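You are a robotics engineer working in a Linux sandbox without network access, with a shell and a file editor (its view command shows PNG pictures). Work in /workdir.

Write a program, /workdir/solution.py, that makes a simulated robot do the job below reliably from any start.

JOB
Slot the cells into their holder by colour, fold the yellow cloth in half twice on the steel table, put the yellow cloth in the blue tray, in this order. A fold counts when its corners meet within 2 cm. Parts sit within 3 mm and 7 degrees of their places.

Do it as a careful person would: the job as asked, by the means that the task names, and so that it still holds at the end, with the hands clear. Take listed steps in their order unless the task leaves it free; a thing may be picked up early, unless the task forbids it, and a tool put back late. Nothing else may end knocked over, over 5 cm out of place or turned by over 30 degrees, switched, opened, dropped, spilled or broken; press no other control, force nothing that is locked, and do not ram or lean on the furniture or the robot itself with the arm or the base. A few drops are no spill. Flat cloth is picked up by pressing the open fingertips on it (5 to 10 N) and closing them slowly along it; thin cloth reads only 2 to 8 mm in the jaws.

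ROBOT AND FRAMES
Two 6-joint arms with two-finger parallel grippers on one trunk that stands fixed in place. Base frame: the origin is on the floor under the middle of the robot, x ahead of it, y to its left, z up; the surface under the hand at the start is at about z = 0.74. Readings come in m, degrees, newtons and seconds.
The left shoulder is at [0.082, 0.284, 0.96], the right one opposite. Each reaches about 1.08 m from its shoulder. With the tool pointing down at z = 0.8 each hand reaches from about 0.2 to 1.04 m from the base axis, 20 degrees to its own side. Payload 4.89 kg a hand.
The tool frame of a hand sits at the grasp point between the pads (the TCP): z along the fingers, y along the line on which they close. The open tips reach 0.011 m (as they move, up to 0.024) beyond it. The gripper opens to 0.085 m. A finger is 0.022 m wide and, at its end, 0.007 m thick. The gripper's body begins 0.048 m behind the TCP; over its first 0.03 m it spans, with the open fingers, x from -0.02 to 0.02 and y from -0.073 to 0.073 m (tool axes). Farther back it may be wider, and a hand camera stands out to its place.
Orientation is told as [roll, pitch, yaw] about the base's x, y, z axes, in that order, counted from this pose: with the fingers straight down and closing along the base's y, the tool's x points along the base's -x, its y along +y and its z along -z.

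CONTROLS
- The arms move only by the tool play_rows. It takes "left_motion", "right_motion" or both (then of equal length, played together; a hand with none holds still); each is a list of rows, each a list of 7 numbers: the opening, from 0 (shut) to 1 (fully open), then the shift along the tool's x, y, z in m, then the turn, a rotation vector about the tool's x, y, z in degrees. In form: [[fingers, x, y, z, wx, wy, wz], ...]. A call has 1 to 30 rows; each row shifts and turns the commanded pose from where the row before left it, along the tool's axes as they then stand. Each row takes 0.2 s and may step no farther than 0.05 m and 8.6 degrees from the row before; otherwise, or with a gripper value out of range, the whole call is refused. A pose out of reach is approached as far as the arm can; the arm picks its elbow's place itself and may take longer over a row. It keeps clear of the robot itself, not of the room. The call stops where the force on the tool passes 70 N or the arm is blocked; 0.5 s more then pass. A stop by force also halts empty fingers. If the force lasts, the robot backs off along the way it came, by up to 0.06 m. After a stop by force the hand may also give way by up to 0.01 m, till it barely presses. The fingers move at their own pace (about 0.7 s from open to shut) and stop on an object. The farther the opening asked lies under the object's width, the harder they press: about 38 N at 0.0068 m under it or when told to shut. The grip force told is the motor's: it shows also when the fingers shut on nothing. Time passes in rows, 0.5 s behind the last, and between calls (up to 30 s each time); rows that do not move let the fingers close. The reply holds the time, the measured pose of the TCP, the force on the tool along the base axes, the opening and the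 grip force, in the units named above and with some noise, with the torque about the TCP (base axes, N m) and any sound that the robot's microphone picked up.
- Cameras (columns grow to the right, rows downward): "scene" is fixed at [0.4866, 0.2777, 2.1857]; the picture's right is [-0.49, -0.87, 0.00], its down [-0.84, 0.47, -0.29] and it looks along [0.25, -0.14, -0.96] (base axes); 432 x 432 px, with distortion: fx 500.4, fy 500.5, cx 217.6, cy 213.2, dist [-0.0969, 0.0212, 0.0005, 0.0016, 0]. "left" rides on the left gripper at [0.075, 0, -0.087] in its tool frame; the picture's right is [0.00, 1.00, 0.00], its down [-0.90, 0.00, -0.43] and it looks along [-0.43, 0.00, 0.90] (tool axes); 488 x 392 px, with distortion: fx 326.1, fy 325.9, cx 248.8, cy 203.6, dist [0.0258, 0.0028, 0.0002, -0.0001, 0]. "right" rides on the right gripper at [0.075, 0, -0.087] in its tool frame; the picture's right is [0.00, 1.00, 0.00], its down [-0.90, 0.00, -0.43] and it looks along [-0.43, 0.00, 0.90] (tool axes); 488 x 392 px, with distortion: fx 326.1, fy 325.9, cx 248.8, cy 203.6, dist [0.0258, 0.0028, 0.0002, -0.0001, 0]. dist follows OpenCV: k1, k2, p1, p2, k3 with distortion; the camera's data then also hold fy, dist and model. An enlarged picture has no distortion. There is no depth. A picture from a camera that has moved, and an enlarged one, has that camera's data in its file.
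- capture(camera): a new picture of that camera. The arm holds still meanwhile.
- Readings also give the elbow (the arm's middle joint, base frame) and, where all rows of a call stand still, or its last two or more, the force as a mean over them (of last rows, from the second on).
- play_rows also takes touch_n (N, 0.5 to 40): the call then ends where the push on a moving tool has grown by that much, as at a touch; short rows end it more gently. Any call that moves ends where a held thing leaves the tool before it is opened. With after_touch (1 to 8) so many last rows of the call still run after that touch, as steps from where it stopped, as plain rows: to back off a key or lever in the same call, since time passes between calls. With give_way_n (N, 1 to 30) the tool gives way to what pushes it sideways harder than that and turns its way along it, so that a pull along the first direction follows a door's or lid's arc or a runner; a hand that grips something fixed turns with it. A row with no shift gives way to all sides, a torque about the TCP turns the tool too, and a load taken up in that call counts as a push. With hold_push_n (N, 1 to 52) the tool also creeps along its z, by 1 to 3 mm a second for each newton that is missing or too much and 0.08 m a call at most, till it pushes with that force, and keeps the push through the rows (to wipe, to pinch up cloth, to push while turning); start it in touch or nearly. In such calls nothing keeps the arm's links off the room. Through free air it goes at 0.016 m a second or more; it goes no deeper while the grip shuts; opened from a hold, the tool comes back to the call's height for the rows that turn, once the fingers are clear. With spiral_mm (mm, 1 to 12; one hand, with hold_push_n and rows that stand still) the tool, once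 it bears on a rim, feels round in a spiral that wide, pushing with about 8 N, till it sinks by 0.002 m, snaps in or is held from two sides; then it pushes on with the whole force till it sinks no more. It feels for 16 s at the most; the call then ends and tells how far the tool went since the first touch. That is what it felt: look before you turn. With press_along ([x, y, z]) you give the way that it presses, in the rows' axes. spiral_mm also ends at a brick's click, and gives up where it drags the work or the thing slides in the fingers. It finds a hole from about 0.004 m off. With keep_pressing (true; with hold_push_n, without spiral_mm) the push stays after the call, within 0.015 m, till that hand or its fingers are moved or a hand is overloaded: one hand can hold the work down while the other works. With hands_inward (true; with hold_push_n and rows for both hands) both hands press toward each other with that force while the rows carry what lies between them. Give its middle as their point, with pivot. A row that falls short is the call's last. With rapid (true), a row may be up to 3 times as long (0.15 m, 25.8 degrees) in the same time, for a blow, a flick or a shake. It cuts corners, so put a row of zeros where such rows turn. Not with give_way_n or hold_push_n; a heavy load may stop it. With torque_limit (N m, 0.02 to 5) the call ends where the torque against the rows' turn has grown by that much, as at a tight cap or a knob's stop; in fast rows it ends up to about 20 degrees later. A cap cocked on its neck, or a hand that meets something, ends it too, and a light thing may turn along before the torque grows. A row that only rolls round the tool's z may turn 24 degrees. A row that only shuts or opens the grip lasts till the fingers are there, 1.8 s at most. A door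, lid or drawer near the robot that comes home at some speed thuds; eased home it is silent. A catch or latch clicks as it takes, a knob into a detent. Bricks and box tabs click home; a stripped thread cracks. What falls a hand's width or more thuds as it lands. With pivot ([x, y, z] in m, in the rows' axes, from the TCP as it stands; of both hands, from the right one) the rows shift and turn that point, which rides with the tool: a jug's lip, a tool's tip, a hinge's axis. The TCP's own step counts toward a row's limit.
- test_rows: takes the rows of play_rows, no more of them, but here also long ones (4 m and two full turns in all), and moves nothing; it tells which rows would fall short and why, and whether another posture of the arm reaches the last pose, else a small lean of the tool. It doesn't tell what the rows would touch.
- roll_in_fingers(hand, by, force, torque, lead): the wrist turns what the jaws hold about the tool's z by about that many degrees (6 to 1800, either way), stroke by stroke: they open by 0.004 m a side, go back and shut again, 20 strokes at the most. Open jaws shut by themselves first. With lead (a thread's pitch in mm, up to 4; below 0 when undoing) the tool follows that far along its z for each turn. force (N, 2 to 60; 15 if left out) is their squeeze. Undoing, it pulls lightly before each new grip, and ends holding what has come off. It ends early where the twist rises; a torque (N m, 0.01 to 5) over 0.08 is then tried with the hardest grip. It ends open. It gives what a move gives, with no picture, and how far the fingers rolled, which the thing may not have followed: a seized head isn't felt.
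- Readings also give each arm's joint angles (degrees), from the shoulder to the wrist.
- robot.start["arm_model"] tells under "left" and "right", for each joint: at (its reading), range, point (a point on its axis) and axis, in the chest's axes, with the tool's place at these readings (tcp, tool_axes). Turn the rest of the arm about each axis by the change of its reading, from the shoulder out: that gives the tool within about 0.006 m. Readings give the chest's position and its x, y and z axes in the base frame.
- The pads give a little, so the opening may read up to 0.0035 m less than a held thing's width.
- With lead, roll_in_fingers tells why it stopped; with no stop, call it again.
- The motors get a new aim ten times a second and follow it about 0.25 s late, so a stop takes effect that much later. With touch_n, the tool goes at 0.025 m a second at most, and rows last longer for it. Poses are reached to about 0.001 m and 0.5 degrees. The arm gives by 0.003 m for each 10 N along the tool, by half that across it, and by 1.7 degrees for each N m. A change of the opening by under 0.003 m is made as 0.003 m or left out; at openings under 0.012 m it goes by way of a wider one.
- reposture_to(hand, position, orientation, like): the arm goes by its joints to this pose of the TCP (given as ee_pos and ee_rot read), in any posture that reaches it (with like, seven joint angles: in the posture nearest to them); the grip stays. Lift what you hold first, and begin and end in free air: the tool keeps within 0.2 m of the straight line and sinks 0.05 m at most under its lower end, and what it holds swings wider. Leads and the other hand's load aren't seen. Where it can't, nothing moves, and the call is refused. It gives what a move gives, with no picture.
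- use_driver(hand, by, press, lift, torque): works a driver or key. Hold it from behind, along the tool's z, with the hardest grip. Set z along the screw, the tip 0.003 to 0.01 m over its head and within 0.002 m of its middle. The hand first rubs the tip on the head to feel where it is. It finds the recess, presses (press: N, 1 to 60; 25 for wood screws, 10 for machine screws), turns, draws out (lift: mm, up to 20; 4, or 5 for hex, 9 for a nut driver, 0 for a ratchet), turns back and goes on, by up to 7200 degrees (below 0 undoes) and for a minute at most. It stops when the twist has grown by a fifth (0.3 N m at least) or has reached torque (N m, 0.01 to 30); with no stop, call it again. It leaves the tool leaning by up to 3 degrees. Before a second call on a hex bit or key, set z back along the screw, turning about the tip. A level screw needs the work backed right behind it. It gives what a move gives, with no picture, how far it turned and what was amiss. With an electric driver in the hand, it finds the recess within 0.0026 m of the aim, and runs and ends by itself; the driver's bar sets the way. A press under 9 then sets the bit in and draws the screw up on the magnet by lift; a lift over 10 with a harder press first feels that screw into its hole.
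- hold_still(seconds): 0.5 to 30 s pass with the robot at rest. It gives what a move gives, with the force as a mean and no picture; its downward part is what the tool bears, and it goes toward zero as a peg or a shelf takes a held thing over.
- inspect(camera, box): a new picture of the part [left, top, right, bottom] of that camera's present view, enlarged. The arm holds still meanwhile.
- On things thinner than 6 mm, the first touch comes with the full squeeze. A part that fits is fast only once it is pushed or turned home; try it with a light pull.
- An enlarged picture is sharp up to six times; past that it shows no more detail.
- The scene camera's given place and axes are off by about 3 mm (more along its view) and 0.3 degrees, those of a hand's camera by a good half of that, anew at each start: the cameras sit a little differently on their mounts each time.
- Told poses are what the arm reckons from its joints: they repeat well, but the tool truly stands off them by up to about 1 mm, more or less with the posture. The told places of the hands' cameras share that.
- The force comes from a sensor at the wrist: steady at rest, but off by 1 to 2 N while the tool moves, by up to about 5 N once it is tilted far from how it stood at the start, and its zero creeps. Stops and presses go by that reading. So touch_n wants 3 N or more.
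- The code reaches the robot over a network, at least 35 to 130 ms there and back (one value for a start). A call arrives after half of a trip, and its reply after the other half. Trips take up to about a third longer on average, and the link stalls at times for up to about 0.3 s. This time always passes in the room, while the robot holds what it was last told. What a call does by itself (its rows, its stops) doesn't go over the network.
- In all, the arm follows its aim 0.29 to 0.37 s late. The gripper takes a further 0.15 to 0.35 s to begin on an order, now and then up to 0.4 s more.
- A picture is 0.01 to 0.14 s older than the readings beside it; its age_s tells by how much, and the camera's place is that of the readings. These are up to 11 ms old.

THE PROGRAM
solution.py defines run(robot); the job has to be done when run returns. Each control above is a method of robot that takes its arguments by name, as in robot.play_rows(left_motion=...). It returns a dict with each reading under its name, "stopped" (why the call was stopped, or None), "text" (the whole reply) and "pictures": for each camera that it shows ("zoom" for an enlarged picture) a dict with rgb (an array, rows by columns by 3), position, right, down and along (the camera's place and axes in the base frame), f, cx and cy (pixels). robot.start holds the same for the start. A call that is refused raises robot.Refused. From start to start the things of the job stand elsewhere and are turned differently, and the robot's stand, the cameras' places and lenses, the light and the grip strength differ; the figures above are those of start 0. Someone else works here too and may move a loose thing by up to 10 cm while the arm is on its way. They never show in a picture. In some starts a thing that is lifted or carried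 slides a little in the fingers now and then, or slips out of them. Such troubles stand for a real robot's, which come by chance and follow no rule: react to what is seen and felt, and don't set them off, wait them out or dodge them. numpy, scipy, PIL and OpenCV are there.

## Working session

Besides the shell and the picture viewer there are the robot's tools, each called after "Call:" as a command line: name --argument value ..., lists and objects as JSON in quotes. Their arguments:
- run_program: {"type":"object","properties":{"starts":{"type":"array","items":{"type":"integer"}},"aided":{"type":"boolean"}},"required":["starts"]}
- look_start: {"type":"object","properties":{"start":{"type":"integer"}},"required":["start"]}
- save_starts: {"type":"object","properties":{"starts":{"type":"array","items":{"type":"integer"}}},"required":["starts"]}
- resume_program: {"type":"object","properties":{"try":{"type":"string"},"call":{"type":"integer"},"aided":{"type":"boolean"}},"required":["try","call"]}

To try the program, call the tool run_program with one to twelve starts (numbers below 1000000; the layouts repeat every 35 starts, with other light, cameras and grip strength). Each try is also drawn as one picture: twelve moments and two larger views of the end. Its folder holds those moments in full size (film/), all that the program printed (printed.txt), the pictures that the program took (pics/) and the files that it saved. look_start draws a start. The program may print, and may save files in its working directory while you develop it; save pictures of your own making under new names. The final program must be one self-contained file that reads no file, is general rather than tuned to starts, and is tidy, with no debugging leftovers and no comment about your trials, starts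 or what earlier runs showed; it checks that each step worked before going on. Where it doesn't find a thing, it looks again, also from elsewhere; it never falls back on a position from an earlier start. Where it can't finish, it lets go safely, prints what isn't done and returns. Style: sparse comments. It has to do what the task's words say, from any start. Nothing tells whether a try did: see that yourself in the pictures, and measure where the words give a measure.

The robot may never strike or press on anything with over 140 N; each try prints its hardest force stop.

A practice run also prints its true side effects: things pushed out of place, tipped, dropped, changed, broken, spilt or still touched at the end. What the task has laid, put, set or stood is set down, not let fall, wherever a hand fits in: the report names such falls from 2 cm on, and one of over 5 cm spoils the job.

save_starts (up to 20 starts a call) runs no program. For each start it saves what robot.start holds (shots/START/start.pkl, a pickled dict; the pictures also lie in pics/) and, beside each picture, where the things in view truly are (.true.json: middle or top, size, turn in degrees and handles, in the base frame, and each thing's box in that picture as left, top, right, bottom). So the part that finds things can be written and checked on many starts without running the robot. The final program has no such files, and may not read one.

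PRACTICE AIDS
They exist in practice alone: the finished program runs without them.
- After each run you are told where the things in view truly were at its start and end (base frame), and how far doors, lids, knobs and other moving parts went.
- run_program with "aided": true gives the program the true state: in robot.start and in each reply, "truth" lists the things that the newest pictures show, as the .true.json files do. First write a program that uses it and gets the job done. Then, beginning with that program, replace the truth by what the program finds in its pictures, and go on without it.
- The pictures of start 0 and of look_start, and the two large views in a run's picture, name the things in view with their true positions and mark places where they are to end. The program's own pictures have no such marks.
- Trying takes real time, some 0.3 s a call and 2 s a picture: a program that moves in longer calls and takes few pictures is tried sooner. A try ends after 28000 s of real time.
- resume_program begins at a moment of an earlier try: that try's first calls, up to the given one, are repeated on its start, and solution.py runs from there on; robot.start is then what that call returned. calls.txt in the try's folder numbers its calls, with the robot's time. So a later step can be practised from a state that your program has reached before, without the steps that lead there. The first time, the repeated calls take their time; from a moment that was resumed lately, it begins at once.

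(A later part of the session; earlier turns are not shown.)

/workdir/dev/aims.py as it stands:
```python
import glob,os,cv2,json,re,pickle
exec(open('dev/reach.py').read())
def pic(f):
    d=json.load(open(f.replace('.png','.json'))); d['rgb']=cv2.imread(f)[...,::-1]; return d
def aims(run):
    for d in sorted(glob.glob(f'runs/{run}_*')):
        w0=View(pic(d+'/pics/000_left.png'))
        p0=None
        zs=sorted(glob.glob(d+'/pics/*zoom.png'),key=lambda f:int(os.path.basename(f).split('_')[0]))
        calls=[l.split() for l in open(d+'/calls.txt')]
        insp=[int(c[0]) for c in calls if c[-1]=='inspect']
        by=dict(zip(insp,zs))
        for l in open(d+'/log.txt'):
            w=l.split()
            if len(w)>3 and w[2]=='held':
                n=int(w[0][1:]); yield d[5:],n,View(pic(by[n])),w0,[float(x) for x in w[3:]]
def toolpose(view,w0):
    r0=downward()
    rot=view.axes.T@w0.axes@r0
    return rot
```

```bash
cd /workdir && cat src/e_outline.py src/z_run.py; sed -n 1,250p src/f_cloth.py
```

```text
# ---------------------------------------------------------------- the cloth's outline

SIZE = 0.315
PINCH = 0.045


class Outline:
    """The cloth's rim as points a millimetre apart, counter-clockwise."""

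    def __init__(self, points):
        if cv2.contourArea(points, True) < 0:
            points = points[::-1]
        points = ndimage.gaussian_filter1d(points.astype(float), 1.2, 0, mode="wrap")
        points = np.vstack([points, points[:1]])
        run = np.r_[0, np.cumsum(np.linalg.norm(np.diff(points, axis=0), axis=1))]
        self.points = np.stack([np.interp(np.arange(0, run[-1], 0.001), run, axis) for axis in points.T], 1)
        self.area = cv2.contourArea(np.float32(self.points))
        self.middle, self.size, self.yaw = bounds(self.points)

    def __getitem__(self, index):
        return self.points[np.asarray(index) % len(self.points)]

    def stretch(self, start, end):
        return self[np.arange(start, start + (end - start) % len(self.points) + 1)]

    def depth(self, xy):
        return cv2.pointPolygonTest(np.float32(self.points), (float(xy[0]), float(xy[1])), True)

    def farthest(self, direction):
        return int(np.argmax(self.points @ direction))

    def beside(self, index, sign):
        """The place and bearing of a pinch across the rim that leads to the point; at a tip it follows the next."""
        way = bearing(across(self[index + 25] - self[index - 25]))
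        way += 45 * sign * (self.bend(0, 25)[index % len(self.points)] > 30)
        return self[index] + (PINCH / 2 + 0.004) * heading(way) + 0.016 * heading(way - 90 * sign), way

    def bend(self, near, far):
        """At each point, the angle between the rim's runs before and after it."""
        i = np.arange(len(self.points))
        before, after = self[i - near] - self[i - far], self[i + far] - self[i + near]
        return wrap(np.degrees(np.arctan2(*after.T[::-1]) - np.arctan2(*before.T[::-1])))

    def corners(self):
        """Sharp square tips, each with a mark from 0 to 1 for how like a corner it is."""
        close, wide = self.bend(2, 9), self.bend(4, 34)
        sharp = self.bend(0, 8) + self.bend(0, 24)
        tips = np.flatnonzero((sharp == ndimage.maximum_filter1d(sharp, 35, mode="wrap")) & (sharp > 75))
        marks = np.exp(-((wide - 95) / 36) ** 2) * (0.35 + 0.65 * np.exp(-((close - 88) / 32) ** 2))
        return [(i, marks[i]) for i in tips]

    def straight(self, index, sign):
        """For how many points the rim runs straight on from this one."""
        rim = self[index + sign * np.arange(int(1000 * SIZE) + 10)] - self[index]
        return max(n for n in range(4, len(rim), 4) if np.abs(rim[:n] @ across(unit(rim[n]))).max() < 0.003 + 3e-5 * n)

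    def hems(self, held, parts):
        """Marked stretches of the rim that could be an edge of the cloth (or parts of one), the best first.
        If it has just been spread, held is the way to the edge that was in the fingers and lies bunched."""
        spread, found = held is not None, []
        marks = {i: 0.05 + mark * (0.3 if spread and (self[self.farthest(held)] - self[i]) @ held < 0.075 else 1)
                 for i, mark in self.corners()}
        for a, b in itertools.permutations(marks, 2):
            rim = self.stretch(a, b)
            length, chord = len(rim) / 1000, np.linalg.norm(rim[-1] - rim[0])
            if chord > 0.13 and length < 1.15 * SIZE:
                hollow = cv2.contourArea(cv2.convexHull(np.float32(rim))) - cv2.contourArea(np.float32(rim))
                fit = np.exp(-((length - 0.95 * SIZE) / 0.09) ** 2 - hollow / length / 0.008)
                tucked = spread and length < SIZE - 0.02
                found.append((marks[a] * marks[b] * fit * (0.3 if tucked else 1), a, b))
        for a, sign in itertools.product(marks, (1, -1) if spread and parts else ()):
            b = a + sign * (self.straight(a, sign) - 45)
            length = np.linalg.norm(self[b] - self[a])
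            if length > 0.13 and (self[b] - self[a]) @ held > 0.4 * length:
                found.append((2 * marks[a] * length, *sorted((a, b))))
        found = [(mark * (1 + 0.5 * abs(unit(self[a] - self[b])[1])), a, b) for mark, a, b in found]
        return sorted(found, reverse=True)

    def side(self, start, end, trim=0.15):
        """The line through the rim between two points: a point on it, its direction and its worst wave."""
        rim = self.stretch(start, end)
        rim = rim[int(trim * len(rim)):int((1 - trim) * len(rim)) + 1]
        way = np.linalg.svd(rim - rim.mean(0), full_matrices=False)[2][0]
        way = way * np.sign(way @ (rim[-1] - rim[0]))
        return rim.mean(0), way, np.abs((rim - rim.mean(0)) @ across(way)).max()

    def is_oblong(self, short, long, fill=0.88):
        """Whether it fills a rectangle of about these sizes."""
        excess = np.sort(self.size) - [short, long]
        return bool((excess > [-0.014, -0.04]).all() and (excess < 0.016).all() and self.area > fill * self.size.prod())

    def quad(self, yaw):
        """Where its fitted sides cross: near left, near right, far right and far left, as seen along the yaw."""
        tips = [self.farthest(heading(yaw + 135 + 90 * k)) for k in range(4)]
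        lines = [self.side(tips[k - 1], tips[k], 0.12) for k in range(4)]
        return np.array([p + u * ((q - p) @ across(v)) / (u @ across(v))
                         for (p, u, _), (q, v, _) in zip(lines, lines[1:] + lines[:1])])

    def halfway(self):
        """If it lies flat to beyond its middle: the middles of the side edges, and the way away from the robot."""
        ends = [self.farthest(heading(self.yaw + 180 - 45 * SIDE[h])) for h in HANDS]
        length = np.linalg.norm(self[ends[0]] - self[ends[1]])
        run = int(650 * SIZE)
        lines = self.side(*ends, 0.04), self.side(ends[0] - run, ends[0], 0.05), self.side(ends[1], ends[1] + run, 0.05)
        ahead = across(lines[0][1])
        square = all(abs(line[1] @ lines[0][1]) < 0.06 for line in lines[1:])
        note("  halfway", length, [round(l[2], 4) for l in lines], [round(l[1] @ lines[0][1], 3) for l in lines[1:]], self.area / SIZE ** 2)  #dbg
        straight = all(line[2] < 0.005 for line in lines)
        if abs(length - SIZE) > 0.012 or not (square and straight) or self.area < 0.72 * SIZE ** 2:
            return None, None
        starts = [self[end] + ahead * ((lines[0][0] - self[end]) @ ahead) / 2 for end in ends]
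        middles = [p + way * (SIZE / 2 + (start - p) @ ahead) / (way @ ahead)
                   for (p, way, _), start in zip(lines[1:], starts)]
        return dict(zip(HANDS, middles)), ahead


def run(robot):
    arms = Arms(robot)
    bench = Bench(arms)
    cloth = Cloth(arms, bench)
    undone = "the cells are not all slotted, and the cloth is neither folded nor in the tray"
    try:
        bench.explore()
        Cells(arms, bench).slot_all(cloth)
        undone = "the cloth is not lying folded in the tray"
        cloth.fold_and_stow()
        print("Done.")
    except Trouble as trouble:
        print(f"Not done: {undone} ({trouble}).")
    for hand in HANDS:
        bench.withdraw(hand)


# ---------------------------------------------------------------- folding the cloth

INSET = 0.02


class Cloth:
    """Hand places are given from the table's edge (x) and its top (z)."""

    def __init__(self, arms, bench):
        self.arms, self.bench = arms, bench
        self.middle = None
        self.folds = 0
        self.far_side = 0.0
        self.doubted = False
        self.spreads = 0
        self.spoilt = []

    def lane(self, half):
        """The y nearest the robot's middle where this half width fits between the tray and the holder."""
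        low, high = self.bench.tray[0][1] + 0.113 + half, self.bench.holder[0][1] - HOLDER[1] / 2 - half
        return float(np.clip(0, low, high)) if low < high else (low + high) / 2

    def fold_and_stow(self):
        self.find()
        fill = 0.94
        for _ in range(48):
            try:
                outline = self.look()
                if self.folds and not outline.is_oblong(SIZE / 2, SIZE / self.folds, fill):
                    print("The fold is not neat: beginning again.")
                    note("UNTIDY", self.folds)  #dbg
                    self.folds, fill = 0, max(0.88, fill - 0.015)
                if self.folds == 2:
                    if self.stow(outline):
                        return
                elif self.folds == 1:
                    self.second_fold(outline)
                elif not self.first_fold(outline):
                    self.flatten(outline)
            except Trouble as trouble:
                print("Trying the cloth again:", trouble)
                note("TROUBLE", trouble)  #dbg
                self.let_go()
        raise Trouble("the cloth is not folded and in the tray")

    def find(self):
        bench = self.bench
        for shift in ((0, -0.1, 0), (-0.1, 0, 0.08)):
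            views = bench.overview(shift)
            bench.tray = find_tray(views, bench.top) or bench.tray
            found = outlines(vote(views, ROOM, bench.top, is_cloth), ROOM, opening=0.012)
            if found:
                self.middle = bounds(found[0])[0]
                return
        raise Trouble("the cloth is not in sight")

    def seen_in(self, view, middle, reach, rise=0.002):
        grid = Grid(middle - reach, middle + reach, 0.001)
        found = outlines(vote([view], grid, self.bench.top + rise, is_cloth), grid, 0.002, 0.002)
        return Outline(found[0]) if found and cv2.contourArea(found[0]) > 0.001 else None

    def look(self, distance=0.5):
        bench = self.bench
        self.arms.move({"left": (*bench.parked("left"), OPEN)})
        for _ in range(4):
            view = bench.view_of("right", at(self.middle, bench.top), distance, -10)
            bench.register(view)
            outline = self.seen_in(view, self.middle, 0.3)
            if outline is None:
                self.find()
                continue
            aimed, self.middle = self.middle, (outline.points.min(0) + outline.points.max(0)) / 2
            note("look", outline.middle - [bench.edge, 0], outline.size, outline.yaw, outline.area / outline.size.prod(), true_corners(self))  #dbg
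            if np.linalg.norm(aimed - self.middle) < 0.05:
                return outline
        raise Trouble("the cloth is not in sight")

    def make_room(self, hand):
        if hand == "left":
            self.arms.move({"right": self.bench.parked("right")})

    def holding(self):
        return [h for h in HANDS if self.arms.opening[h] == 0 and self.arms.width(h) > 0.0006]

    def require(self, *hands):
        note("  widths", [self.arms.width(h) for h in hands])  #dbg
        if not set(hands) <= set(self.holding()):
            raise Trouble("it is not in the fingers")

    def pair(self, x, y, z, half, rots, yaw=0.0, opening=None):
        """Both hands side by side, their fingertips about the given middle."""
        middle, aside = np.array([self.bench.edge + x, y, self.bench.top + z]), at(heading(yaw + 90), 0.0) * half
        more = () if opening is None else (opening,)
        return {h: by_tips(middle + SIDE[h] * aside, turn("z", yaw) @ rots[h]) + more for h in HANDS}

    def over(self, spots, z, *opening):
        return {h: by_tips(at(xy, self.bench.top + z), downward(yaw)) + opening for h, (xy, yaw) in spots.items()}

    def pinch(self, outline, spots):
        """Each spot is a place and a hand's yaw; a short lift shows whether the pinches hold."""
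        arms, top = self.arms, self.bench.top
        arms.move(self.over(spots, 0.14, PINCH), self.over(spots, 0.075), roughly=True)
        hand, (xy, _) = next(iter(spots.items()))
        near = Grid(xy - 0.02, xy + 0.02, 0.002).xy.reshape(-1, 2)
        expected = [outline.depth(p) > 0 for p in near]
        agreed = np.mean(is_cloth(arms.look(hand).sample(at(near, top + 0.002))) == expected)
        note("  agreed", agreed)  #dbg
        self.doubted = agreed < 0.7 and not self.doubted
        if self.doubted:
            raise Trouble("it has moved")
        self.spoilt += [xy for xy, _ in spots.values()]
        arms.move(self.over(spots, 0.002), step=0.005, touch_n=6)
        if any(arms.pose(h)[0][2] > top + 0.045 for h in spots):
            raise Trouble("something is under it")
        rows = [[f * PINCH / OPEN] + [0.0] * 6 for f in (1, *np.linspace(1, 0, 8), 0, 0)]
        arms.call("play_rows", **{h + "_motion": rows for h in spots}, hold_push_n=7)
        arms.opening.update({h: 0.0 for h in spots})
        self.require(*spots)
        try:
            arms.move({**self.over(spots, 0.008), "step": 0.003}, self.over(spots, 0.05), step=0.015, roughly=True)
            self.require(*spots)
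        except Trouble:
            arms.move(self.over(spots, 0.006), step=0.015)
            raise

    def can_press(self, hand, xy, yaw, width=PINCH):
        """Whether the fingertips reach the spot and keep off the table's edge, the holder and the tray's rim."""
        bench = self.bench
        tips = xy + np.outer(np.linspace(-1, 1, 5) * (width / 2 + 0.007), heading(yaw + 90))
        clear = all(tip[0] > bench.edge - 0.002 and not 0.09 < np.abs(tip - bench.tray[0]).max() < 0.125
                    and not bench.on_holder(at(tip, bench.top), 0.013) for tip in tips)
        return clear and self.arms.reaches(hand, *by_tips(at(xy, bench.top), downward(yaw), width), spare=0.003)

    def can_pinch(self, hand, xy, yaw):
        return self.can_press(hand, xy, yaw) and sum(np.linalg.norm(xy - old) < 0.012 for old in self.spoilt) < 2

    def corner_grips(self, outline, index, hand, facing):
        """Pinches across the hem, each with the yaw that turns the cloth to the facing."""
        xy, way = outline.beside(index, SIDE[hand] * (-1 if facing else 1))
        for final in (-90 * SIDE[hand], 90 * SIDE[hand]):
            yaw = final + wrap(way - facing)
            rolls = [self.arms.joints(hand, at(xy, self.bench.top), downward(angle))[2] for angle in (yaw, final)]
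            if self.can_pinch(hand, xy, yaw) and abs(rolls[0] - rolls[1]) < 170:
                yield xy, yaw, final

    def hem_grips(self, outline, hems):
        for (_, *ends), facing in itertools.product(hems, (0, 180)):
            choices = [self.corner_grips(outline, i, h, facing) for h, i in zip(HANDS, ends[::-1] if facing else ends)]
            for left, right in itertools.product(*choices):
                grips, gap = dict(zip(HANDS, (left, right))), left[0] - right[0]
                half, slant = min(0.11, np.linalg.norm(gap) / 2 + 0.015), wrap(bearing(gap) - 90)
                level = {h: downward(grips[h][2]) for h in HANDS}
                poses = [self.over({h: grips[h][:2] for h in HANDS}, 0.0)]
                poses += [self.pair(0.06, 0, 0, half, level, yaw) for yaw in (slant / 2, 0)]
                if abs(slant) < 95 and all(map(self.arms.apart, poses)):
                    return grips, half
        return None

    def flatten(self, outline):
        parts = outline.area < 0.6 * SIZE ** 2 or self.spreads % 3 == 2
        hems = outline.hems(heading(self.far_side) if self.spreads else None, parts)
        choice = self.hem_grips(outline, [hem for hem in hems if hem[0] > 0.4 * hems[0][0]])
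        note("spread", choice and choice[0], self.spreads, [round(h[0], 2) for h in hems[:4]], round(outline.area / SIZE ** 2, 2))  #dbg
        if not choice and self.bring_near(outline, hems):
            return
        choice = choice or self.hem_grips(outline, hems)
        if choice and self.spreads < 9:
            self.spread(outline, *choice)
        else:
            self.shake_out(outline)

    def spread(self, outline, grips, half):
        """Takes the two ends of an edge, pulls it taut and draws the cloth over the table's edge."""
        arms, bench, y = self.arms, self.bench, self.lane(0.175)
        self.pinch(outline, {h: grip[:2] for h, grip in grips.items()})
        level = {h: downward(grip[2]) for h, grip in grips.items()}
        leaning = {h: turn("y", -20) @ rot for h, rot in level.items()}
        left, right = grips["left"][0], grips["right"][0]
        half, midway = self.stretch(half), (left + right) / 4 + [0.03 - bench.edge / 2, y / 2]
        ways = [self.pair(*midway, 0.2, half, level, wrap(bearing(left - right) - 90) / 2),
                self.pair(0.06, y, 0.335, half, level)]
        if not all(map(arms.apart, ways)):
            raise Trouble("the two pinches are too close together")
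        arms.move(*ways, step=0.035, roughly=True)
        self.require(*HANDS)
        self.spreads, self.spoilt, self.far_side = self.spreads + 1, [], 0.0
        half = self.stretch(SIZE / 2 - 0.005)
        arms.move(self.pair(-0.05, y, 0.34, half, level), self.pair(-0.05, y, 0.18, half, level),
                  {**self.pair(0.13, y, 0.085, half, leaning), "step": 0.03},
                  {**self.pair(0.28, y, 0.018, half, leaning), "step": 0.03}, roughly=True)
        self.require(*HANDS)
        arms.move({**{h: (None, None, 0.04) for h in HANDS}, "rows": 3}, self.pair(0.28, y, 0.12, half, leaning),
                  self.pair(0.15, y, 0.25, 0.2, level), roughly=True)
        self.middle = np.array([bench.edge + 0.16, y])

    def spots_on(self, outline):
        """Places well within the outline, the deepest first."""
        spots = Grid(outline.middle - 0.2, outline.middle + 0.2, 0.01).xy.reshape(-1, 2)
        return sorted((xy for xy in spots if outline.depth(xy) > 0.02), key=outline.depth, reverse=True)

    def turn_back(self, way):
        """Lifts the part that lies farthest along the way off what it covers and lays it nearer the middle."""
        try:
            self.find()
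            outline = self.look()
            tip, yaw = outline[outline.farthest(way)], wrap(bearing(way), 180)
            near = [xy for xy in self.spots_on(outline) if 0.06 < np.linalg.norm(xy - tip) < 0.085]
            for xy in [xy for xy in near if self.can_pinch("right", xy, yaw)][:1]:
                note("turn back", xy, tip, true_corners(self))  #dbg
                self.pinch(outline, {"right": (xy, yaw)})
                path = (0.02, 0.15), (-0.02, 0.14), (-0.05, 0.07), (-0.09, 0.025)
                self.arms.move(*[self.over({"right": (xy + s * way, yaw)}, z) for s, z in path], step=0.02)
        except Trouble as trouble:
            print("The cloth was not turned back:", trouble)
        self.bench.withdraw("right")

    def bring_near(self, outline, hems):
        """Slides it as it lies to where both hands reach it, with its likeliest edge turned to the robot."""
        middle = np.array([self.bench.edge + 0.16, self.lane(0.175)])
        angle = next((wrap(90 - bearing(outline[a] - outline[b]), 180) for _, a, b in hems), 0.0)
        in_tray = np.abs(outline.middle - self.bench.tray[0]).max() < 0.15
        note("bring", middle - outline.middle, angle)  #dbg
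        if in_tray or (np.linalg.norm(middle - outline.middle) < 0.04 and abs(angle) < 30):
            return False
        for xy, hand in itertools.product(self.spots_on(outline), HANDS[::-1]):
            end, yaw = middle + turn("z", angle)[:2, :2] @ (xy - outline.middle), 90 - angle / 2
            if self.can_press(hand, xy, yaw, OPEN) and self.can_press(hand, end, yaw + angle, OPEN):
                self.slide(hand, xy, yaw, end, angle)
                self.bench.withdraw(hand)
                self.middle, self.spoilt = middle, []
                return True
        return False

    def shake_out(self, outline):
        """Lifts it by one tip, or else anywhere on its rim, and lays it down afresh."""
        tips = [i for i, _ in sorted(outline.corners(), key=lambda tip: -tip[1])]
        for index, sign in itertools.product((*tips, *range(0, len(outline.points), 30)), (1, -1)):
            xy, way = outline.beside(index, sign)
            hand, yaw = "left" if xy[1] > 0 else "right", wrap(way + 90, 180)
            if self.can_pinch(hand, xy, yaw):
                break
        else:
            raise Trouble("it cannot be reached")
        note("shake", hand, xy, yaw)  #dbg
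        self.make_room(hand)
        self.pinch(outline, {hand: (xy, yaw)})
        self.lay_down([hand])
        self.spreads, self.spoilt = 0, []
```

```bash
cd /workdir && sed -n 250,480p src/f_cloth.py
```

```text
        self.spreads, self.spoilt = 0, []
        self.bench.withdraw(hand)
        self.find()

    def stretch(self, most):
        """Parts the hands till the edge between them is taut; gives half their distance."""
        arms = self.arms
        for _ in range(24):
            gap = at(arms.pose("left")[0] - arms.pose("right")[0], 0.0)
            half, pull = np.linalg.norm(gap) / 2, (arms.force("right") - arms.force("left")) @ unit(gap) / 2
            if pull > 2.0 or half > most:
                break
            gain = (0.006 if pull < 0.7 else 0.002) * unit(gap)
            arms.move({h: (arms.pose(h)[0] + SIDE[h] * gain, None) for h in HANDS}, roughly=True)
        note("  stretch", 2 * half, pull)  #dbg
        return min(half, most)

    def first_fold(self, outline):
        """Lifts it by the middles of two sides, so that it hangs double, and lays it down again."""
        arms, y = self.arms, self.lane(0.175)
        middles, ahead = outline.halfway()
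        if not middles:
            return False
        spots = {h: (middles[h] - SIDE[h] * 0.016 * across(ahead), bearing(ahead) - 90 * SIDE[h]) for h in HANDS}
        note("first", spots, self.bench.skew)  #dbg
        if not all(self.can_pinch(h, *spot) for h, spot in spots.items()):
            return False
        self.pinch(outline, spots)
        rots, half = {h: downward(-90 * SIDE[h]) for h in HANDS}, SIZE / 2 - 0.012
        arms.move(self.over(spots, 0.185), self.pair(-0.03, y, 0.19, half, rots), step=0.03, roughly=True)
        self.require(*HANDS)
        arms.move(*[self.pair(x, y, z, half, rots) for x, z in ((-0.03, 0.1), (0.09, 0.04), (0.18, 0.008))], step=0.025)
        self.require(*HANDS)
        arms.move({**{h: (None, None, 0.021) for h in HANDS}, "rows": 3},
                  {**self.pair(0.18, y, 0.11, half, rots), "step": 0.03},
                  self.pair(0.15, y, 0.25, 0.2, rots), roughly=True)
        self.folds, self.spreads, self.spoilt, self.middle = 1, 0, [], np.array([self.bench.edge + 0.11, y])
        return True

    def slide(self, hand, start, yaw, end, angle):
        """Presses the open fingertips on the cloth and moves it bodily."""
        arms, z = self.arms, self.bench.top
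        note("slide", hand, start, yaw, end, angle)  #dbg
        self.make_room(hand)
        arms.move({hand: (at(start, z + 0.13), downward(yaw), OPEN)}, {hand: (at(start, z + 0.07), None)}, roughly=True)
        arms.move({hand: (at(start, z + 0.017), None)}, step=0.005, touch_n=4)
        arms.move({hand: (None, None), "rows": 3}, hold_push_n=4)
        arms.move({hand: (at(end, arms.pose(hand)[0][2]), downward(yaw + angle * 1.02))},
                  step=0.015, swing=5, hold_push_n=4)
        arms.move({hand: (at(end, z + 0.07), None)}, step=0.03, roughly=True)
        self.middle, self.far_side = np.array(end), self.far_side + angle

    def scoop(self, spots):
        """Brings a finger under the overhanging cloth and shuts the other one on it; a spot is a y and a rotation."""
        arms, bench = self.arms, self.bench

        def under(x, z, width, opening):
            way = {}
            for h, (y, rot) in spots.items():
                lower = np.array([bench.edge - 0.002 - 0.011 * abs(rot[0, 0]) + x, y, bench.top + z])
                way[h] = (*by_tips(lower + rot[:, 1] * np.sign(rot[2, 1]) * width / 2, rot, width), opening)
            return way

        arms.move({h: ([bench.edge - 0.04, y + 0.09 * SIDE[h] * (len(spots) - 1), bench.top + 0.21],
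                       downward(-90 * np.sign(rot[1, 0])), 0.05) for h, (y, rot) in spots.items()})
        arms.move(under(-0.05, 0.04, 0.05, 0.05), under(-0.035, -0.025, 0.05, 0.05))
        arms.move({**under(-0.003, -0.025, 0.05, 0.05), "step": 0.02}, {**under(0, -0.015, 0.05, 0.05), "step": 0.01},
                  {**under(0, 0.002, 0.05, 0.05), "step": 0.01})
        note("  under", [arms.force(h) for h in spots])  #dbg
        widths = np.linspace(0.05, 0, 8)
        arms.move(*[under(0, 0.002, max(a, 0.003), b) for a, b in zip(widths, [*widths[1:], 0])], rest=2)
        self.require(*spots)

    def overhang(self, outline, yaw, length, y, over):
        """Slides the side that faces against the yaw over the table's edge; gives the ends of that side."""
        edge = self.bench.edge
        for tries in range(4):
            quad = outline.quad(yaw)
            sides = quad[[3, 2]] - quad[:2]
            yaw = bearing(sides.sum(0))
            if tries == 0 and quad[:, 0].min() > edge:
                length = np.linalg.norm(sides, axis=1)[:, None]
            ends = quad[[3, 2]] - length * heading(yaw)
            note("  ends", ends - [edge, 0], yaw, np.ravel(length))  #dbg
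            off = ends[:, 0] - edge + over
            in_lane = abs(ends[:, 1].mean() - y) < 0.025 and abs(yaw) < 3
            if in_lane and abs(off.mean()) < 0.005 and np.abs(off).max() < 0.009:
                return ends
            half = np.mean(length) / 2
            slack = np.clip(yaw, -tries, tries)
            self.slide("right", ends.mean(0) + half * heading(yaw), yaw / 2, [edge - over + half, y], -yaw - slack)
            outline, yaw = self.look(0.25 + 1.2 * half), 0.0
            if not outline.is_oblong(SIZE / 2, 2 * half):
                raise Trouble("it has lost its shape")
        raise Trouble("it does not slide into place")

    def second_fold(self, outline):
        """Turns the strip till one end overhangs, clamps that end and lays it back on the other."""
        arms, bench = self.arms, self.bench
        yaw = outline.yaw - 90 * (outline.size[1] > outline.size[0])
        ends = self.overhang(outline, yaw, SIZE, self.lane(0.185), 0.025)
        y, over, width = ends[:, 1].mean(), bench.edge - ends[:, 0], ends[0, 1] - ends[1, 1]
        half = width / 2 - INSET

        def both(x, z, dip, y=y, **more):
            return self.pair(x, y, z, half, {h: forward(h, dip, toe=15) for h in HANDS}, **more)

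        def lower_onto(corners, z):
            hem = unit(corners[1] - corners[0])
            tips = corners + over[:, None] * across(hem) + 0.001 * hem
            place, yaw = tips.mean(0) - [bench.edge, 0], bearing(tips[0] - tips[1]) - 90
            note("  corners", corners - [bench.edge, 0], yaw, place, true_corners(self))  #dbg
            arms.move(both(place[0] + z - 0.018, z, 70, place[1], yaw=yaw), step=0.012, rest=1)
            return *place, yaw

        note("fold", y, over)  #dbg
        self.scoop({h: (y + SIDE[h] * half, forward(h, 26, toe=15)) for h in HANDS})
        arms.move(both(0.01, 0.06, 45), step=0.03)
        for slack in (0.012, 0.014, 0.018):
            arms.move(both(0.04, 0.2, 70), both(0.01, 0.31, 90), both(-0.04, 0.31, 90), step=0.03)
            self.require(*HANDS)
            arms.move(both(-0.04, 0.2, 90), both(0.11, 0.13, 80), both(0.305, 0.05, 60), step=0.025)
            arms.move(both(0.21, 0.09, 60), both(0.1, 0.055, 70), step=0.02, rest=1)
            self.require(*HANDS)
            left, right = corners = self.lower_corners(y, width)
            note("  LAID", np.linalg.norm(left - right) - width, bearing(left - right) - 90, true_corners(self))  #dbg
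            if abs(np.linalg.norm(left - right) - width) < slack and abs(bearing(left - right) - 90) < 20:
                break
        else:
            raise Trouble("its lower half does not lie flat")
        lower_onto(corners, 0.035)
        x, y, yaw = lower_onto(self.lower_corners(y, width), 0.018)
        arms.look("right"); note("  down", true_corners(self))  #dbg
        arms.move(*[both(x, 0.018, 70, y, yaw=yaw, opening=w) for w in (0.017, 0.034, 0.051, 0.068)], rest=2)
        arms.look("right"); note("  opened", true_corners(self))  #dbg
        arms.move({**both(x - 0.005, 0.06, 70, y, yaw=yaw), "step": 0.02},
                  {h: ([bench.edge, y + s * 0.2, bench.top + 0.21], downward(-90 * s), OPEN) for h, s in SIDE.items()})
        self.folds, self.far_side, self.middle = 2, yaw, np.array([bench.edge + x + 0.055, y])

    def lower_corners(self, y, width):
        """The two corners that lie on the table, each seen from the hand above it."""
        corners = []
        for hand, s in SIDE.items():
            expected = np.array([self.bench.edge + 0.04, y + s * width / 2])
            outline = self.seen_in(self.arms.look(hand, fingers=False), expected, 0.09)
            if outline is None:
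                raise Trouble("its lower half is not in sight")
            corners.append(outline[outline.farthest(heading(180 - 45 * s))])
        return np.array(corners)

    def stow(self, outline):
        """Clamps the middle of the last crease and draws the cloth over the tray's rim."""
        arms, bench = self.arms, self.bench
        if np.abs(outline.middle - bench.tray[0]).max() < 0.11:
            return self.settle(outline)
        yaw = self.far_side + 180 + wrap(outline.yaw - self.far_side, 90)
        x, y = self.overhang(outline, wrap(yaw), SIZE / 2, self.lane(0.125), 0.021).mean(0)

        def held(xy, z, dip, yaw, *opening):
            return {"right": by_tips(at(xy, bench.top + z), forward("left", dip, yaw)) + opening}

        self.scoop({"right": (y, forward("left", 26))})
        rise = (0.01, 0.05, 45), (0.04, 0.13, 70), (0.06, 0.18, 90)
        arms.move(*[held([bench.edge + ahead, y], z, dip, 0) for ahead, z, dip in rise], step=0.025)
        self.require("right")
        middle, yaw = self.sight_tray(lambda xy: held(xy - [0.05, 0], 0.33, 90, 90))

        def along(s, z, dip, *opening):
            return held(middle + s * heading(yaw + 90), z, dip, yaw + 90, *opening)

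        end = bench.edge - x + 0.006 - SIZE / 4
        arms.move(along(0.27, 0.2, 75), along(0.27, 0.15, 75), step=0.03, roughly=True)
        arms.move(along(0.2, 0.12, 75), along(0.1, 0.08, 75), along(0, 0.05, 70), along(end, 0.02, 70),
                  step=0.02, roughly=True)
        self.require("right")
        arms.look("right"); note("  down", true_corners(self))  #dbg
        arms.move(*[along(end, 0.02, 70, w) for w in (0.017, 0.034, 0.051, 0.064)], rest=2)
        arms.move({**along(end, 0.07, 70), "step": 0.015},
                  {"right": (at(middle - [0.08, 0], bench.top + 0.22), downward(), OPEN)}, roughly=True)
        self.middle = middle
        return False

    def sight_tray(self, over):
        """Looks from above till the tray shows where it is expected."""
        bench = self.bench
        for shift in ((0, 0), (0, 0), (-0.08, 0), (0.08, 0), (0, 0)):
            self.arms.move(over(bench.tray[0] + shift), step=0.03, rest=1, roughly=True)
            aimed, tray = bench.tray[0] + shift, find_tray([self.arms.look("right", fingers=False)], bench.top)
            note("  tray", tray, bench.tray, true_corners(self))  #dbg
            bench.tray = tray or bench.tray
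            if tray and np.linalg.norm(tray[0] - aimed) < 0.03:
                return tray
        raise Trouble("the tray is not in sight")

    def settle(self, outline):
        """Whether the cloth lies clear of the tray's rim; if not, slides it to the middle."""
        middle, yaw = self.bench.tray
        note("settle", np.abs((outline.points - middle) @ turn("z", yaw)[:2, :2]).max())  #dbg
        if np.abs((outline.points - middle) @ turn("z", yaw)[:2, :2]).max() < 0.106:
            return True
        self.slide("right", outline.middle, outline.yaw, middle, wrap(yaw - outline.yaw, 90))
        return False

    def let_go(self):
        """Lays down on the table whatever the hands still hold and takes them away."""
        arms, bench = self.arms, self.bench
        held = [h for h in self.holding() if arms.pose(h)[0][2] > bench.top + 0.07]
        for hand in HANDS:
            if hand not in held:
                bench.withdraw(hand)
        if held:
            with contextlib.suppress(Trouble):
                self.lay_down(held)
            for hand in held:
                bench.withdraw(hand)

    def lay_down(self, hands):
        arms, bench, y = self.arms, self.bench, self.lane(0.175)
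        now = {h: arms.pose(h) for h in hands}
        if len(hands) == 2:
            shift = y - np.mean([now[h][0][1] for h in hands])
            path = [{h: ([bench.edge + x, now[h][0][1] + shift, bench.top + z], None) for h in hands}
                    for x, z in ((0.03, 0.35), (0.22, 0.04))]
        else:
            s, hang = SIDE[hands[0]], (0.45, 0.36, 0.18)[self.folds]
            path = [{hands[0]: ([bench.edge + x, y + s * aside * hang, bench.top + 0.03 + z * hang], downward())}
                    for x, aside, z in ((0.09, -0.3, 1), (0.09, 0, 0.5), (0.08, 0.3, 0))]
        arms.move({h: (at(now[h][0], path[0][h][0][2]), None) for h in hands}, *path, step=0.03, roughly=True)
        self.middle = np.array([bench.edge + 0.12, y])
```

```bash
cd /workdir && ls runs/050_start32 | head; grep -n -E "match|confirm|TROUBLE|slot 8|check 8" runs/050_start32/log.txt | cut -c1-260 | awk 'NR>18' | head -60
```

```text
calls.txt
film
film.png
log.txt
pics
printed.txt
solution.py
77:[134 226]   confirm [0.7179 0.2912 0.7869] -10.5287 0.7587 [0.4691 0.4788 0.0292] 0.1002
80:[136 229]   confirm [0.7191 0.2902 0.7869] -9.7598 0.8087 [0.4875 0.5356 0.0779] 0.0667
87:[147 245]   confirm [0.6088 0.3898 0.7869] 29.3843 0.7452 [0.6434 0.0356 0.0743] 0.1111
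90:[149 247]   confirm [0.6087 0.3887 0.7869] 297.9562 0.8093 [0.6375 0.0557 0.0184] 0.1227
97:[160 264]   confirm [0.712  0.2118 0.7869] 4.451 0.3089 [ 0.2475 -0.0095 -0.0128] 0.0891
98:[160 264] TROUBLE 8 it is not where it was
99:[177 282] match 0.048 [(9, 0.789, 0.234, -0.29), (8, 0.712, 0.211, -0.22)]
100:[179 297]   confirm [0.7125 0.209  0.7869] -12.6467 0.3093 [ 0.2586 -0.0134 -0.012 ] 0.0837
101:[179 297] TROUBLE 8 it is not where it was
102:[196 316] match 0.048 [(9, 0.789, 0.234, -0.28), (8, 0.712, 0.211, -0.18)]
103:[198 331]   confirm [0.7119 0.2113 0.7869] 9.3666 0.2971 [ 0.2463 -0.0117 -0.0114] 0.09
104:[198 331] TROUBLE 8 it is not where it was
105:[201 334]   confirm [0.7903 0.2328 0.7869] 70.6405 0.7953 [-0.5651 -0.0095 -0.0224] 0.0888
108:[203 336]   confirm [0.791  0.2318 0.7869] 338.3207 0.7931 [-0.677  -0.0028  0.0008] 0.0276
123:[216 355]   check 8 [-0.0036 -0.0002  0.    ] 0.7872 0.9945
125:[232 372] match 0.048 [(8, 0.712, 0.21, -0.2)]
126:[234 386]   confirm [0.7136 0.2089 0.7869] -48.8963 0.4302 [0.1764 0.012  0.014 ] 0.1264
127:[234 386] TROUBLE 8 it is not where it was
128:[251 405] match 0.048 [(8, 0.711, 0.212, -0.18)]
129:[253 418]   confirm [0.7136 0.2099 0.7869] 33.3659 0.5946 [0.1554 0.0168 0.0205] 0.1391
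130:[255 422]   confirm [0.7113 0.2107 0.7869] 33.3659 0.6451 [ 0.34   -0.0113 -0.0136] 0.0428
132:[255 422] slot 8 [0.7113 0.2107 0.7869] 123.3659 False [0] 12.0521
133:[257 425]   confirm [0.7105 0.2102 0.7869] 123.8657 0.6999 [0.3511 0.0106 0.0131] 0.0221
149:[271 447]   check 8 [-0.0024  0.0001  0.    ] 0.7703 0.0265
```

```bash
cd /workdir && grep -n -E "SHORT|spread|TROUBLE" runs/050_start21/log.txt | cut -c1-700 | head -30; echo; grep -n -E "first|halfway|look|UNTIDY|corners|LAID|ends" runs/050_start30/log.txt | cut -c1-420 | head -24
```

```text
167:[302 562] spread {'left': (array([ 0.8481, -0.0474]), -100.60719308666677, -90), 'right': (array([ 0.7489, -0.1544]), -10.000070145415293, 90)} 0 [0.33, 0.22, 0.22, 0.17] 0.19
178:[317 601] spread {'left': (array([0.7895, 0.0066]), -111.16020048841227, -90), 'right': (array([ 0.8814, -0.1021]), 178.9825678561446, 90)} 1 [0.06, 0.04, 0.02, 0.01] 0.22
189:[337 651] spread {'left': (array([0.8495, 0.0582]), -79.60136208871484, -90), 'right': (array([ 0.8122, -0.1068]), 38.03395781727011, 90)} 2 [0.17, 0.1, 0.06, 0.04] 0.23
200:[358 692] spread {'left': (array([0.7415, 0.1335]), -100.33000818519261, -90), 'right': (array([ 0.7782, -0.1022]), 74.69269410940134, 90)} 3 [0.32, 0.01, 0.0] 0.31
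210:[377 738] spread {'left': (array([0.8374, 0.0854]), -126.78588359982368, -90), 'right': (array([ 0.6822, -0.05  ]), 46.04572421966208, 90)} 4 [0.61, 0.45, 0.26, 0.12] 0.4
220:[389 778] spread {'left': (array([ 0.632 , -0.1067]), -10.130798930336653, -90), 'right': (array([ 0.8255, -0.1227]), 176.44965636641246, 90)} 5 [0.46, 0.2, 0.08, 0.04] 0.61
222:[392 788] SHORT {'left': (array([ 0.632 , -0.1067,  0.7669]), array([ 0.6329, -0.107 ,  0.7814])), 'right': (array([ 0.8255, -0.1227,  0.7669]), array([ 0.8263, -0.122 ,  0.7674]))} ['left_contact_force: [-0.3, -0.3, 0.7]', 'left_gripper_force: 0.0', 'right_contact_force: [-0.8, 0.2, 1.0]', 'right_gripper_force: 0.0']
223:[392 788] TROUBLE a hand fell short of its goal
224:[393 789] SHORT {'left': (array([ 0.6329, -0.107 ,  0.9004]), array([ 0.6323, -0.1067,  0.82  ]))} ['left_contact_force: [-0.4, -0.2, 0.0]', 'left_gripper_force: 0.0', 'left hand out of reach, approached as far as the arm can: row 2 (row 2: the arm would meet the other arm; short by 0.04 m and 0.0 degrees)', 'right_contact_force: [-0.8, 0.9, 0.5]', 'right_gripper_force: 0.0']
227:[399 805] spread {'left': (array([ 0.6326, -0.108 ]), -10.616254383235628, -90), 'right': (array([ 0.826 , -0.1228]), 176.6783946276065, 90)} 5 [0.46, 0.18, 0.08, 0.03] 0.61
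228:[400 812] SHORT {'left': (array([ 0.6326, -0.108 ,  0.8399]), array([ 0.6327, -0.1029,  0.9075])), 'right': (array([ 0.826 , -0.1228,  0.8399]), array([ 0.8261, -0.1232,  0.9047]))} ['left_contact_force: [0.2, 0.4, 0.6]', 'left_gripper_force: 0.1', 'left hand out of reach, approached as far as the arm can: row 23 (row 23: the arm would meet the other arm; short by 0.005 m and 0.0 degrees)', 'right_contact_force: [-1.4, 0.6, 0.8]', 'right_gripper_force: 0.1']
229:[400 812] TROUBLE a hand fell short of its goal
232:[405 826] spread {'left': (array([ 0.6327, -0.1067]), -10.947447506948379, -90), 'right': (array([ 0.8249, -0.1218]), 177.3215574973276, 90)} 5 [0.44, 0.17, 0.07, 0.04] 0.61
233:[406 833] SHORT {'left': (array([ 0.6327, -0.1067,  0.8399]), array([ 0.6308, -0.1079,  0.8539])), 'right': (array([ 0.8249, -0.1218,  0.8399]), array([ 0.8238, -0.1204,  0.8381]))} ['left_contact_force: [0.8, 0.2, 0.8]', 'left_gripper_force: 0.1', 'left hand out of reach, approached as far as the arm can: row 25 (row 25: the arm would meet the other arm; short by 0.012 m and 0.0 degrees)', 'right_contact_force: [-0.8, 0.0, 0.8]', 'right_gripper_force: 0.0']
234:[406 833] TROUBLE a hand fell short of its goal
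235:[407 834] SHORT {'left': (array([ 0.6308, -0.1079,  0.9004]), array([ 0.6304, -0.108 ,  0.8859]))} ['left_contact_force: [0.6, -0.6, 0.4]', 'left_gripper_force: 0.0', 'left hand out of reach, approached as far as the arm can: row 2 (row 2: the arm would meet the other arm; short by 0.014 m and 0.0 degrees)', 'right_contact_force: [-0.6, 0.2, 0.8]', 'right_gripper_force: 0.0']
238:[413 849] spread {'left': (array([ 0.6329, -0.1069]), -9.947810541709828, -90), 'right': (array([ 0.8265, -0.1219]), 176.1741516981432, 90)} 5 [0.44, 0.18, 0.07, 0.03] 0.61
240:[416 858] SHORT {'left': (array([ 0.6329, -0.1069,  0.7669]), array([ 0.6326, -0.1069,  0.8045])), 'right': (array([ 0.8265, -0.1219,  0.7669]), array([ 0.8269, -0.1216,  0.8002]))} ['left_contact_force: [0.1, -0.1, 0.9]', 'left_gripper_force: 0.2', 'left hand out of reach, approached as far as the arm can: row 8 (row 8: the arm would meet the other arm; short by 0.004 m and 0.0 degrees)', 'right_contact_force: [-1.0, 0.3, 0.9]', 'right_gripper_force: 0.0']
241:[416 858] TROUBLE a hand fell short of its goal
242:[417 859] SHORT {'left': (array([ 0.6326, -0.1069,  0.9004]), array([ 0.6329, -0.1071,  0.8525]))} ['left_contact_force: [-0.3, 0.0, -0.4]', 'left_gripper_force: 0.0', 'left hand out of reach, approached as far as the arm can: row 2 (row 2: the arm would meet the other arm; short by 0.016 m and 0.0 degrees)', 'right_contact_force: [-0.8, 0.0, 0.6]', 'right_gripper_force: 0.0']
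245:[423 874] spread {'left': (array([0.74  , 0.1006]), -109.81605681914016, -90), 'right': (array([ 0.6411, -0.1201]), 79.23909264851144, 90)} 5 [0.48, 0.2, 0.08, 0.04] 0.61

136:[216 378] look [ 0.1396 -0.0067] [0.2437 0.1729] -7.292 0.7206 TRUE [[178,35,1],[226,-49,1],[177,-101,1],[30,92,1]]
137:[216 378]   halfway 0.0897 [0.0009, 0.0134, 0.0175] [-0.195, 0.465] 0.306
146:[237 425] look [0.174  0.0022] [0.284  0.3142] -1.4301 0.9676 TRUE [[38,161,1],[34,-153,1],[288,-157,3],[290,154,5]]
147:[237 425]   halfway 0.3082 [0.0019, 0.0019, 0.0006] [-0.019, 0.013] 0.87
148:[237 425] first {'left': (array([0.7646, 0.1393]), -90.42064721972497), 'right': (array([ 0.7615, -0.1383]), 89.57935278027503)} 0.0068
154:[248 458] look [0.1149 0.001 ] [0.1592 0.3179] -0.7885 0.9645 TRUE [[40,160,1],[37,-156,1],[48,-157,1],[61,159,1]]
155:[248 458]   ends [[0.1923 0.1567]
158:[256 474] look [0.1318 0.0028] [0.3158 0.1597] -2.2666 0.9423 TRUE [[-24,-71,-11],[286,-79,1],[288,-68,1],[-23,-51,-10]]
159:[256 474]   ends [[-0.0236  0.0825]
166:[266 498]   LAID -0.0054 -8.4958 TRUE [[92,-73,76],[34,-37,6],[40,-31,5],[92,-50,76]]
167:[266 498]   corners [[ 0.0611  0.1128]
169:[269 501]   corners [[ 0.0612  0.112 ]
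173:[277 515] look [0.1151 0.0334] [0.1567 0.166 ] -4.3961 0.9428 TRUE [[35,-40,3],[33,-39,1],[38,-33,3],[34,-18,5]]
174:[277 515]   ends [[ 0.1866 -0.0579]
177:[286 537] look [ 0.0552 -0.0015] [0.1591 0.1626] 0.6901 0.94 TRUE [[129,81,3],[131,81,1],[126,73,3],[132,59,5]]
178:[286 537]   ends [[-0.0263  0.0825]
186:[301 570] look [ 0.225  -0.3515] [0.1703 0.159 ] 0.0 0.933 TRUE [[138,-279,5],[153,-276,5],[158,-277,7],[167,-272,8]]
187:[301 570] UNTIDY 2
188:[301 570]   halfway 0.1506 [0.0008, 0.0211, 0.0287] [-0.118, -0.103] 0.2546
195:[323 622] look [ 0.0998 -0.0941] [0.149  0.1536] 4.9505 0.7739 TRUE [[162,-25,1],[134,-27,2],[145,-40,1],[156,-66,1]]
196:[323 622]   halfway 0.1239 [0.0051, 0.0297, 0.0435] [-0.218, -0.093] 0.1785
205:[337 662] look [ 0.2022 -0.0438] [0.3112 0.1639] 27.9616 0.7016 TRUE [[297,97,1],[79,-17,1],[54,-97,1],[117,-97,1]]
206:[337 662]   halfway 0.0573 [0.001, 0.0237, 0.0178] [0.276, 0.43] 0.3606
210:[347 684] look [0.1667 0.0071] [0.1618 0.3168] -3.4673 0.6811 TRUE [[116,165,5],[81,-93,1],[139,-153,1],[170,-98,1]]
```

```bash
cd /workdir && cat dev/folds.py; cat dev/dbg.py; sed -n 146,158p runs/050_start30/log.txt | cut -c1-300; grep -h "^\[.*bench" runs/050_start30/log.txt | cut -c1-300; cat dev/rect.py; cat dev/at.py
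```

```text
import sys,glob,re,numpy as np
for d in sorted(sum([glob.glob(f'/workdir/runs/{r}_*') for r in sys.argv[1:]],[])):
    L=re.split(r'(?=\[\d+ \d+\] )',open(d+'/log.txt').read().replace('\n',''))
    out=[];want=None;last=None
    for l in L:
        m=re.match(r'\[(\d+) (\d+)\] +(\S+)(.*)',l)
        if not m: continue
        k=m.group(3)
        P=np.array(eval(l.split('TRUE')[1])) if 'TRUE' in l else None
        if k=='first': want='f1'; near=np.argsort(last[:,0])[:2]; out.append(f'near{sorted(last[near,0].tolist())}')
        if k=='fold': want='f2'; up=np.argsort(last[:,0])[:2]
        if k=='look' and P is not None:
            last=P
            if want=='f1':
                far=[i for i in range(4) if i not in near]
                out.append('f1 '+str([(P[n]-P[min(far,key=lambda f:np.linalg.norm(P[f]-P[n]))])[:2].tolist() for n in sorted(near,key=lambda n:-P[n,1])]).replace(' ',''))
            if want=='f2':
                lo=[i for i in range(4) if i not in up]
                out.append('f2 '+str((P[up].mean(0)-P[lo].mean(0))[:2].tolist()).replace(' ',''))
            want=None
        if k=='END' and P is not None: out.append('end '+str(np.ptp(P,axis=0).tolist()).replace(' ',''))
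    print(d.split('/')[-1],*out)


import time
np.set_printoptions(precision=4, suppress=True, linewidth=250, legacy="1.25")
CALLS = [0, 0.0]
_call = Arms.call
def _counted(self, name, **args):
    reply = _call(self, name, **args)
    CALLS[0] += 1; CALLS[1] = reply.get("time", CALLS[1])
    return reply
Arms.call = _counted
def note(*a):
    with open("log.txt", "a") as f:
        print(f"[{CALLS[0]} {CALLS[1]:.0f}]", *[round(float(x), 4) if isinstance(x, float) else x for x in a], file=f)
def true_corners(c):
    for t in c.arms.state.get("truth") or []:
        if t["name"] == "yellow cloth":
            return "TRUE " + str(((np.array(t["own_corners"]) - [c.bench.edge, 0, 0.74]) * 1000).round().astype(int).tolist()).replace(" ", "")
    return ""
[237 425] look [0.174  0.0022] [0.284  0.3142] -1.4301 0.9676 TRUE [[38,161,1],[34,-153,1],[288,-157,3],[290,154,5]]
[237 425]   halfway 0.3082 [0.0019, 0.0019, 0.0006] [-0.019, 0.013] 0.87
[237 425] first {'left': (array([0.7646, 0.1393]), -90.42064721972497), 'right': (array([ 0.7615, -0.1383]), 89.57935278027503)} 0.0068
[239 429]   agreed 0.9524
[241 438]   widths [0.0026, 0.0026]
[242 440]   widths [0.0026, 0.0026]
[243 443]   widths [0.0026, 0.0026]
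[244 447]   widths [0.0026, 0.0026]
[248 458] look [0.1149 0.001 ] [0.1592 0.3179] -0.7885 0.9645 TRUE [[40,160,1],[37,-156,1],[48,-157,1],[61,159,1]]
[248 458]   ends [[0.1923 0.1567]
 [0.0377 0.1586]] -90.2964 [0.3138 0.3135]
[248 458] slide right [0.6844 0.0008] -45.1482 [0.7020436068089857, 0.0] 90.2964
[256 474] look [0.1318 0.0028] [0.3158 0.1597] -2.2666 0.9423 TRUE [[-24,-71,-11],[286,-79,1],[288,-68,1],[-23,-51,-10]]
[18 34] bench 0.7395 0.5702 (array([ 0.793, -0.35 ]), 0.0) (array([0.8629, 0.2999, 0.7655]), 0.0)
# rect.py RUNDIR [first call]: rectified pictures at every cloth "look"
exec(open('dev/aims.py').read())
import sys
ims=[]
only=[int(a) for a in sys.argv[1:] if a.isdigit()]
for d in sorted(sum((glob.glob(f'runs/{a}') for a in sys.argv[1:]),[])):
    fs=sorted(glob.glob(d+'/pics/*.png'),key=lambda f:int(os.path.basename(f).split('_')[0]))
    calls=[l.split() for l in open(d+'/calls.txt')]
    caps=[int(c[0]) for c in calls if c[-1] in('inspect','capture')]
    L=re.split(r'(?=\[\d+ \d+\] )',open(d+'/log.txt').read().replace('\n',''))
    fs=[f for f in fs if not os.path.basename(f).startswith('000')]
    by=dict(zip(caps,fs))
    edge=0.57
    for k,l in enumerate(L):
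        m=re.match(r'\[(\d+) \d+\] bench \S+ (\S+)',l)
        if m: edge=float(m.group(2))
        m=re.match(r'\[(\d+) \d+\] edge (\S+)',l)
        if m: edge=float(m.group(2))
        m=re.match(r'\[(\d+) \d+\] look \[(.*?)\]',l)
        if not m: continue
        if k+1<len(L) and re.match(r'\[\d+ \d+\] look',L[k+1]): continue
        if only and int(m.group(1)) not in only: continue
        p=pic(by[int(m.group(1))]); v=View(p)
        mid=np.array([float(x) for x in m.group(2).split()])+[edge,0]
        G=Grid(mid-0.19,mid+0.19,0.00084)
        im=read(np.ascontiguousarray(p['rgb'][...,::-1]),v.project(at(G.xy,0.742))).copy()
        t=re.search(r'TRUE (\[\[.*?\]\])',l)
        if t:
            for i,c in enumerate(eval(t.group(1))):
                q=G.index([c[0]/1000+edge,c[1]/1000])[::-1]; cv2.circle(im,tuple(map(int,q)),4,[(255,0,255),(255,255,0),(0,255,0),(0,0,0)][i],2)
        nxt=next((x for x in L[k+1:k+4] if re.match(r'\[\d+ \d+\] (spread|first)',x)),'')
        g=re.match(r'\[(\d+) \d+\] (spread|first) (\{.*?\})',nxt)
        if g:
            for h,(xy,yaw,*_) in eval(g.group(3),{'array':np.array}).items():
                for sg in(-1,1):
                    c=xy+sg*PINCH/2*heading(yaw+90)
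                    a,b=G.index(c+0.011*heading(yaw))[::-1],G.index(c-0.011*heading(yaw))[::-1]
                    cv2.line(im,tuple(map(int,a)),tuple(map(int,b)),(0,0,255) if h=='right' else (255,0,0),2)
        im=im[::-1,::-1].copy()
        cv2.putText(im,d[5:]+' '+m.group(1),(3,13),0,0.6,(0,255,0),1)
        ws=[]
        for x in L[k+1:]:
            if re.match(r'\[\d+ \d+\] look',x): break
            if any(w in x for w in('widths','TROUB','stretch','shake','bring','turn back')): ws.append(x)
        for i,w in enumerate(ws[:6]): cv2.putText(im,w.split(']',1)[1].strip()[:30],(3,32+17*i),0,0.55,(255,255,255),1)
        ims.append(im[:450,:450])
ims=[cv2.resize(i,(310,310),interpolation=cv2.INTER_AREA) for i in ims[:36]]
while len(ims)%6: ims.append(0*ims[0])
cv2.imwrite('view/a.png',np.vstack([np.hstack(ims[i:i+6]) for i in range(0,len(ims),6)]))
# at.py RUN call call ...: the pictures of these calls side by side
exec(open('dev/aims.py').read())
import sys
d='runs/'+sys.argv[1]
fs=sorted(glob.glob(d+'/pics/*.png'),key=lambda f:int(os.path.basename(f).split('_')[0]))
calls=[l.split() for l in open(d+'/calls.txt')]
caps=[int(c[0]) for c in calls if c[-1] in('inspect','capture')]
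by=dict(zip(caps,[f for f in fs if not os.path.basename(f).startswith('000')]))
ims=[]
for a in sys.argv[2:]:
    rng=[c for c in caps if int(a.split('-')[0])<=c<=int(a.split('-')[-1])]
    for c in rng:
        p=pic(by[c]); im=cv2.resize(cv2.imread(by[c]),(465,374)); cv2.putText(im,f"{c} {os.path.basename(by[c])}",(3,13),0,0.45,(0,255,0),1); ims.append(im)
        print(c,by[c],np.round(p['position'],3),np.round(p['along'],2))
while len(ims)%4: ims.append(0*ims[0])
cv2.imwrite('view/a.png',np.vstack([np.hstack(ims[i:i+4]) for i in range(0,len(ims),4)]))
```

```bash
cd /workdir && python3 dev/at.py 050_start32 160 2>&1 | tail -5; ls runs/050_start32/pics | tail -120 | head -50
```

```text
160 runs/050_start32/pics/189_zoom.png [0.633 0.162 0.935] [ 0.55  0.34 -0.76]
215_left.json
215_left.png
217_left.json
217_left.png
219_left.json
219_left.png
221_left.json
221_left.png
223_left.json
223_left.png
226_left.json
226_left.png
228_left.json
228_left.png
231_zoom.json
231_zoom.png
234_zoom.json
234_zoom.png
236_zoom.json
236_zoom.png
241_zoom.json
241_zoom.png
248_left.json
248_left.png
250_left.json
250_left.png
252_left.json
252_left.png
254_left.json
254_left.png
256_left.json
256_left.png
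258_left.json
258_left.png
260_left.json
260_left.png
263_left.json
263_left.png
265_left.json
265_left.png
267_left.json
267_left.png
269_zoom.json
269_zoom.png
273_left.json
273_left.png
275_left.json
275_left.png
277_left.json
277_left.png
```

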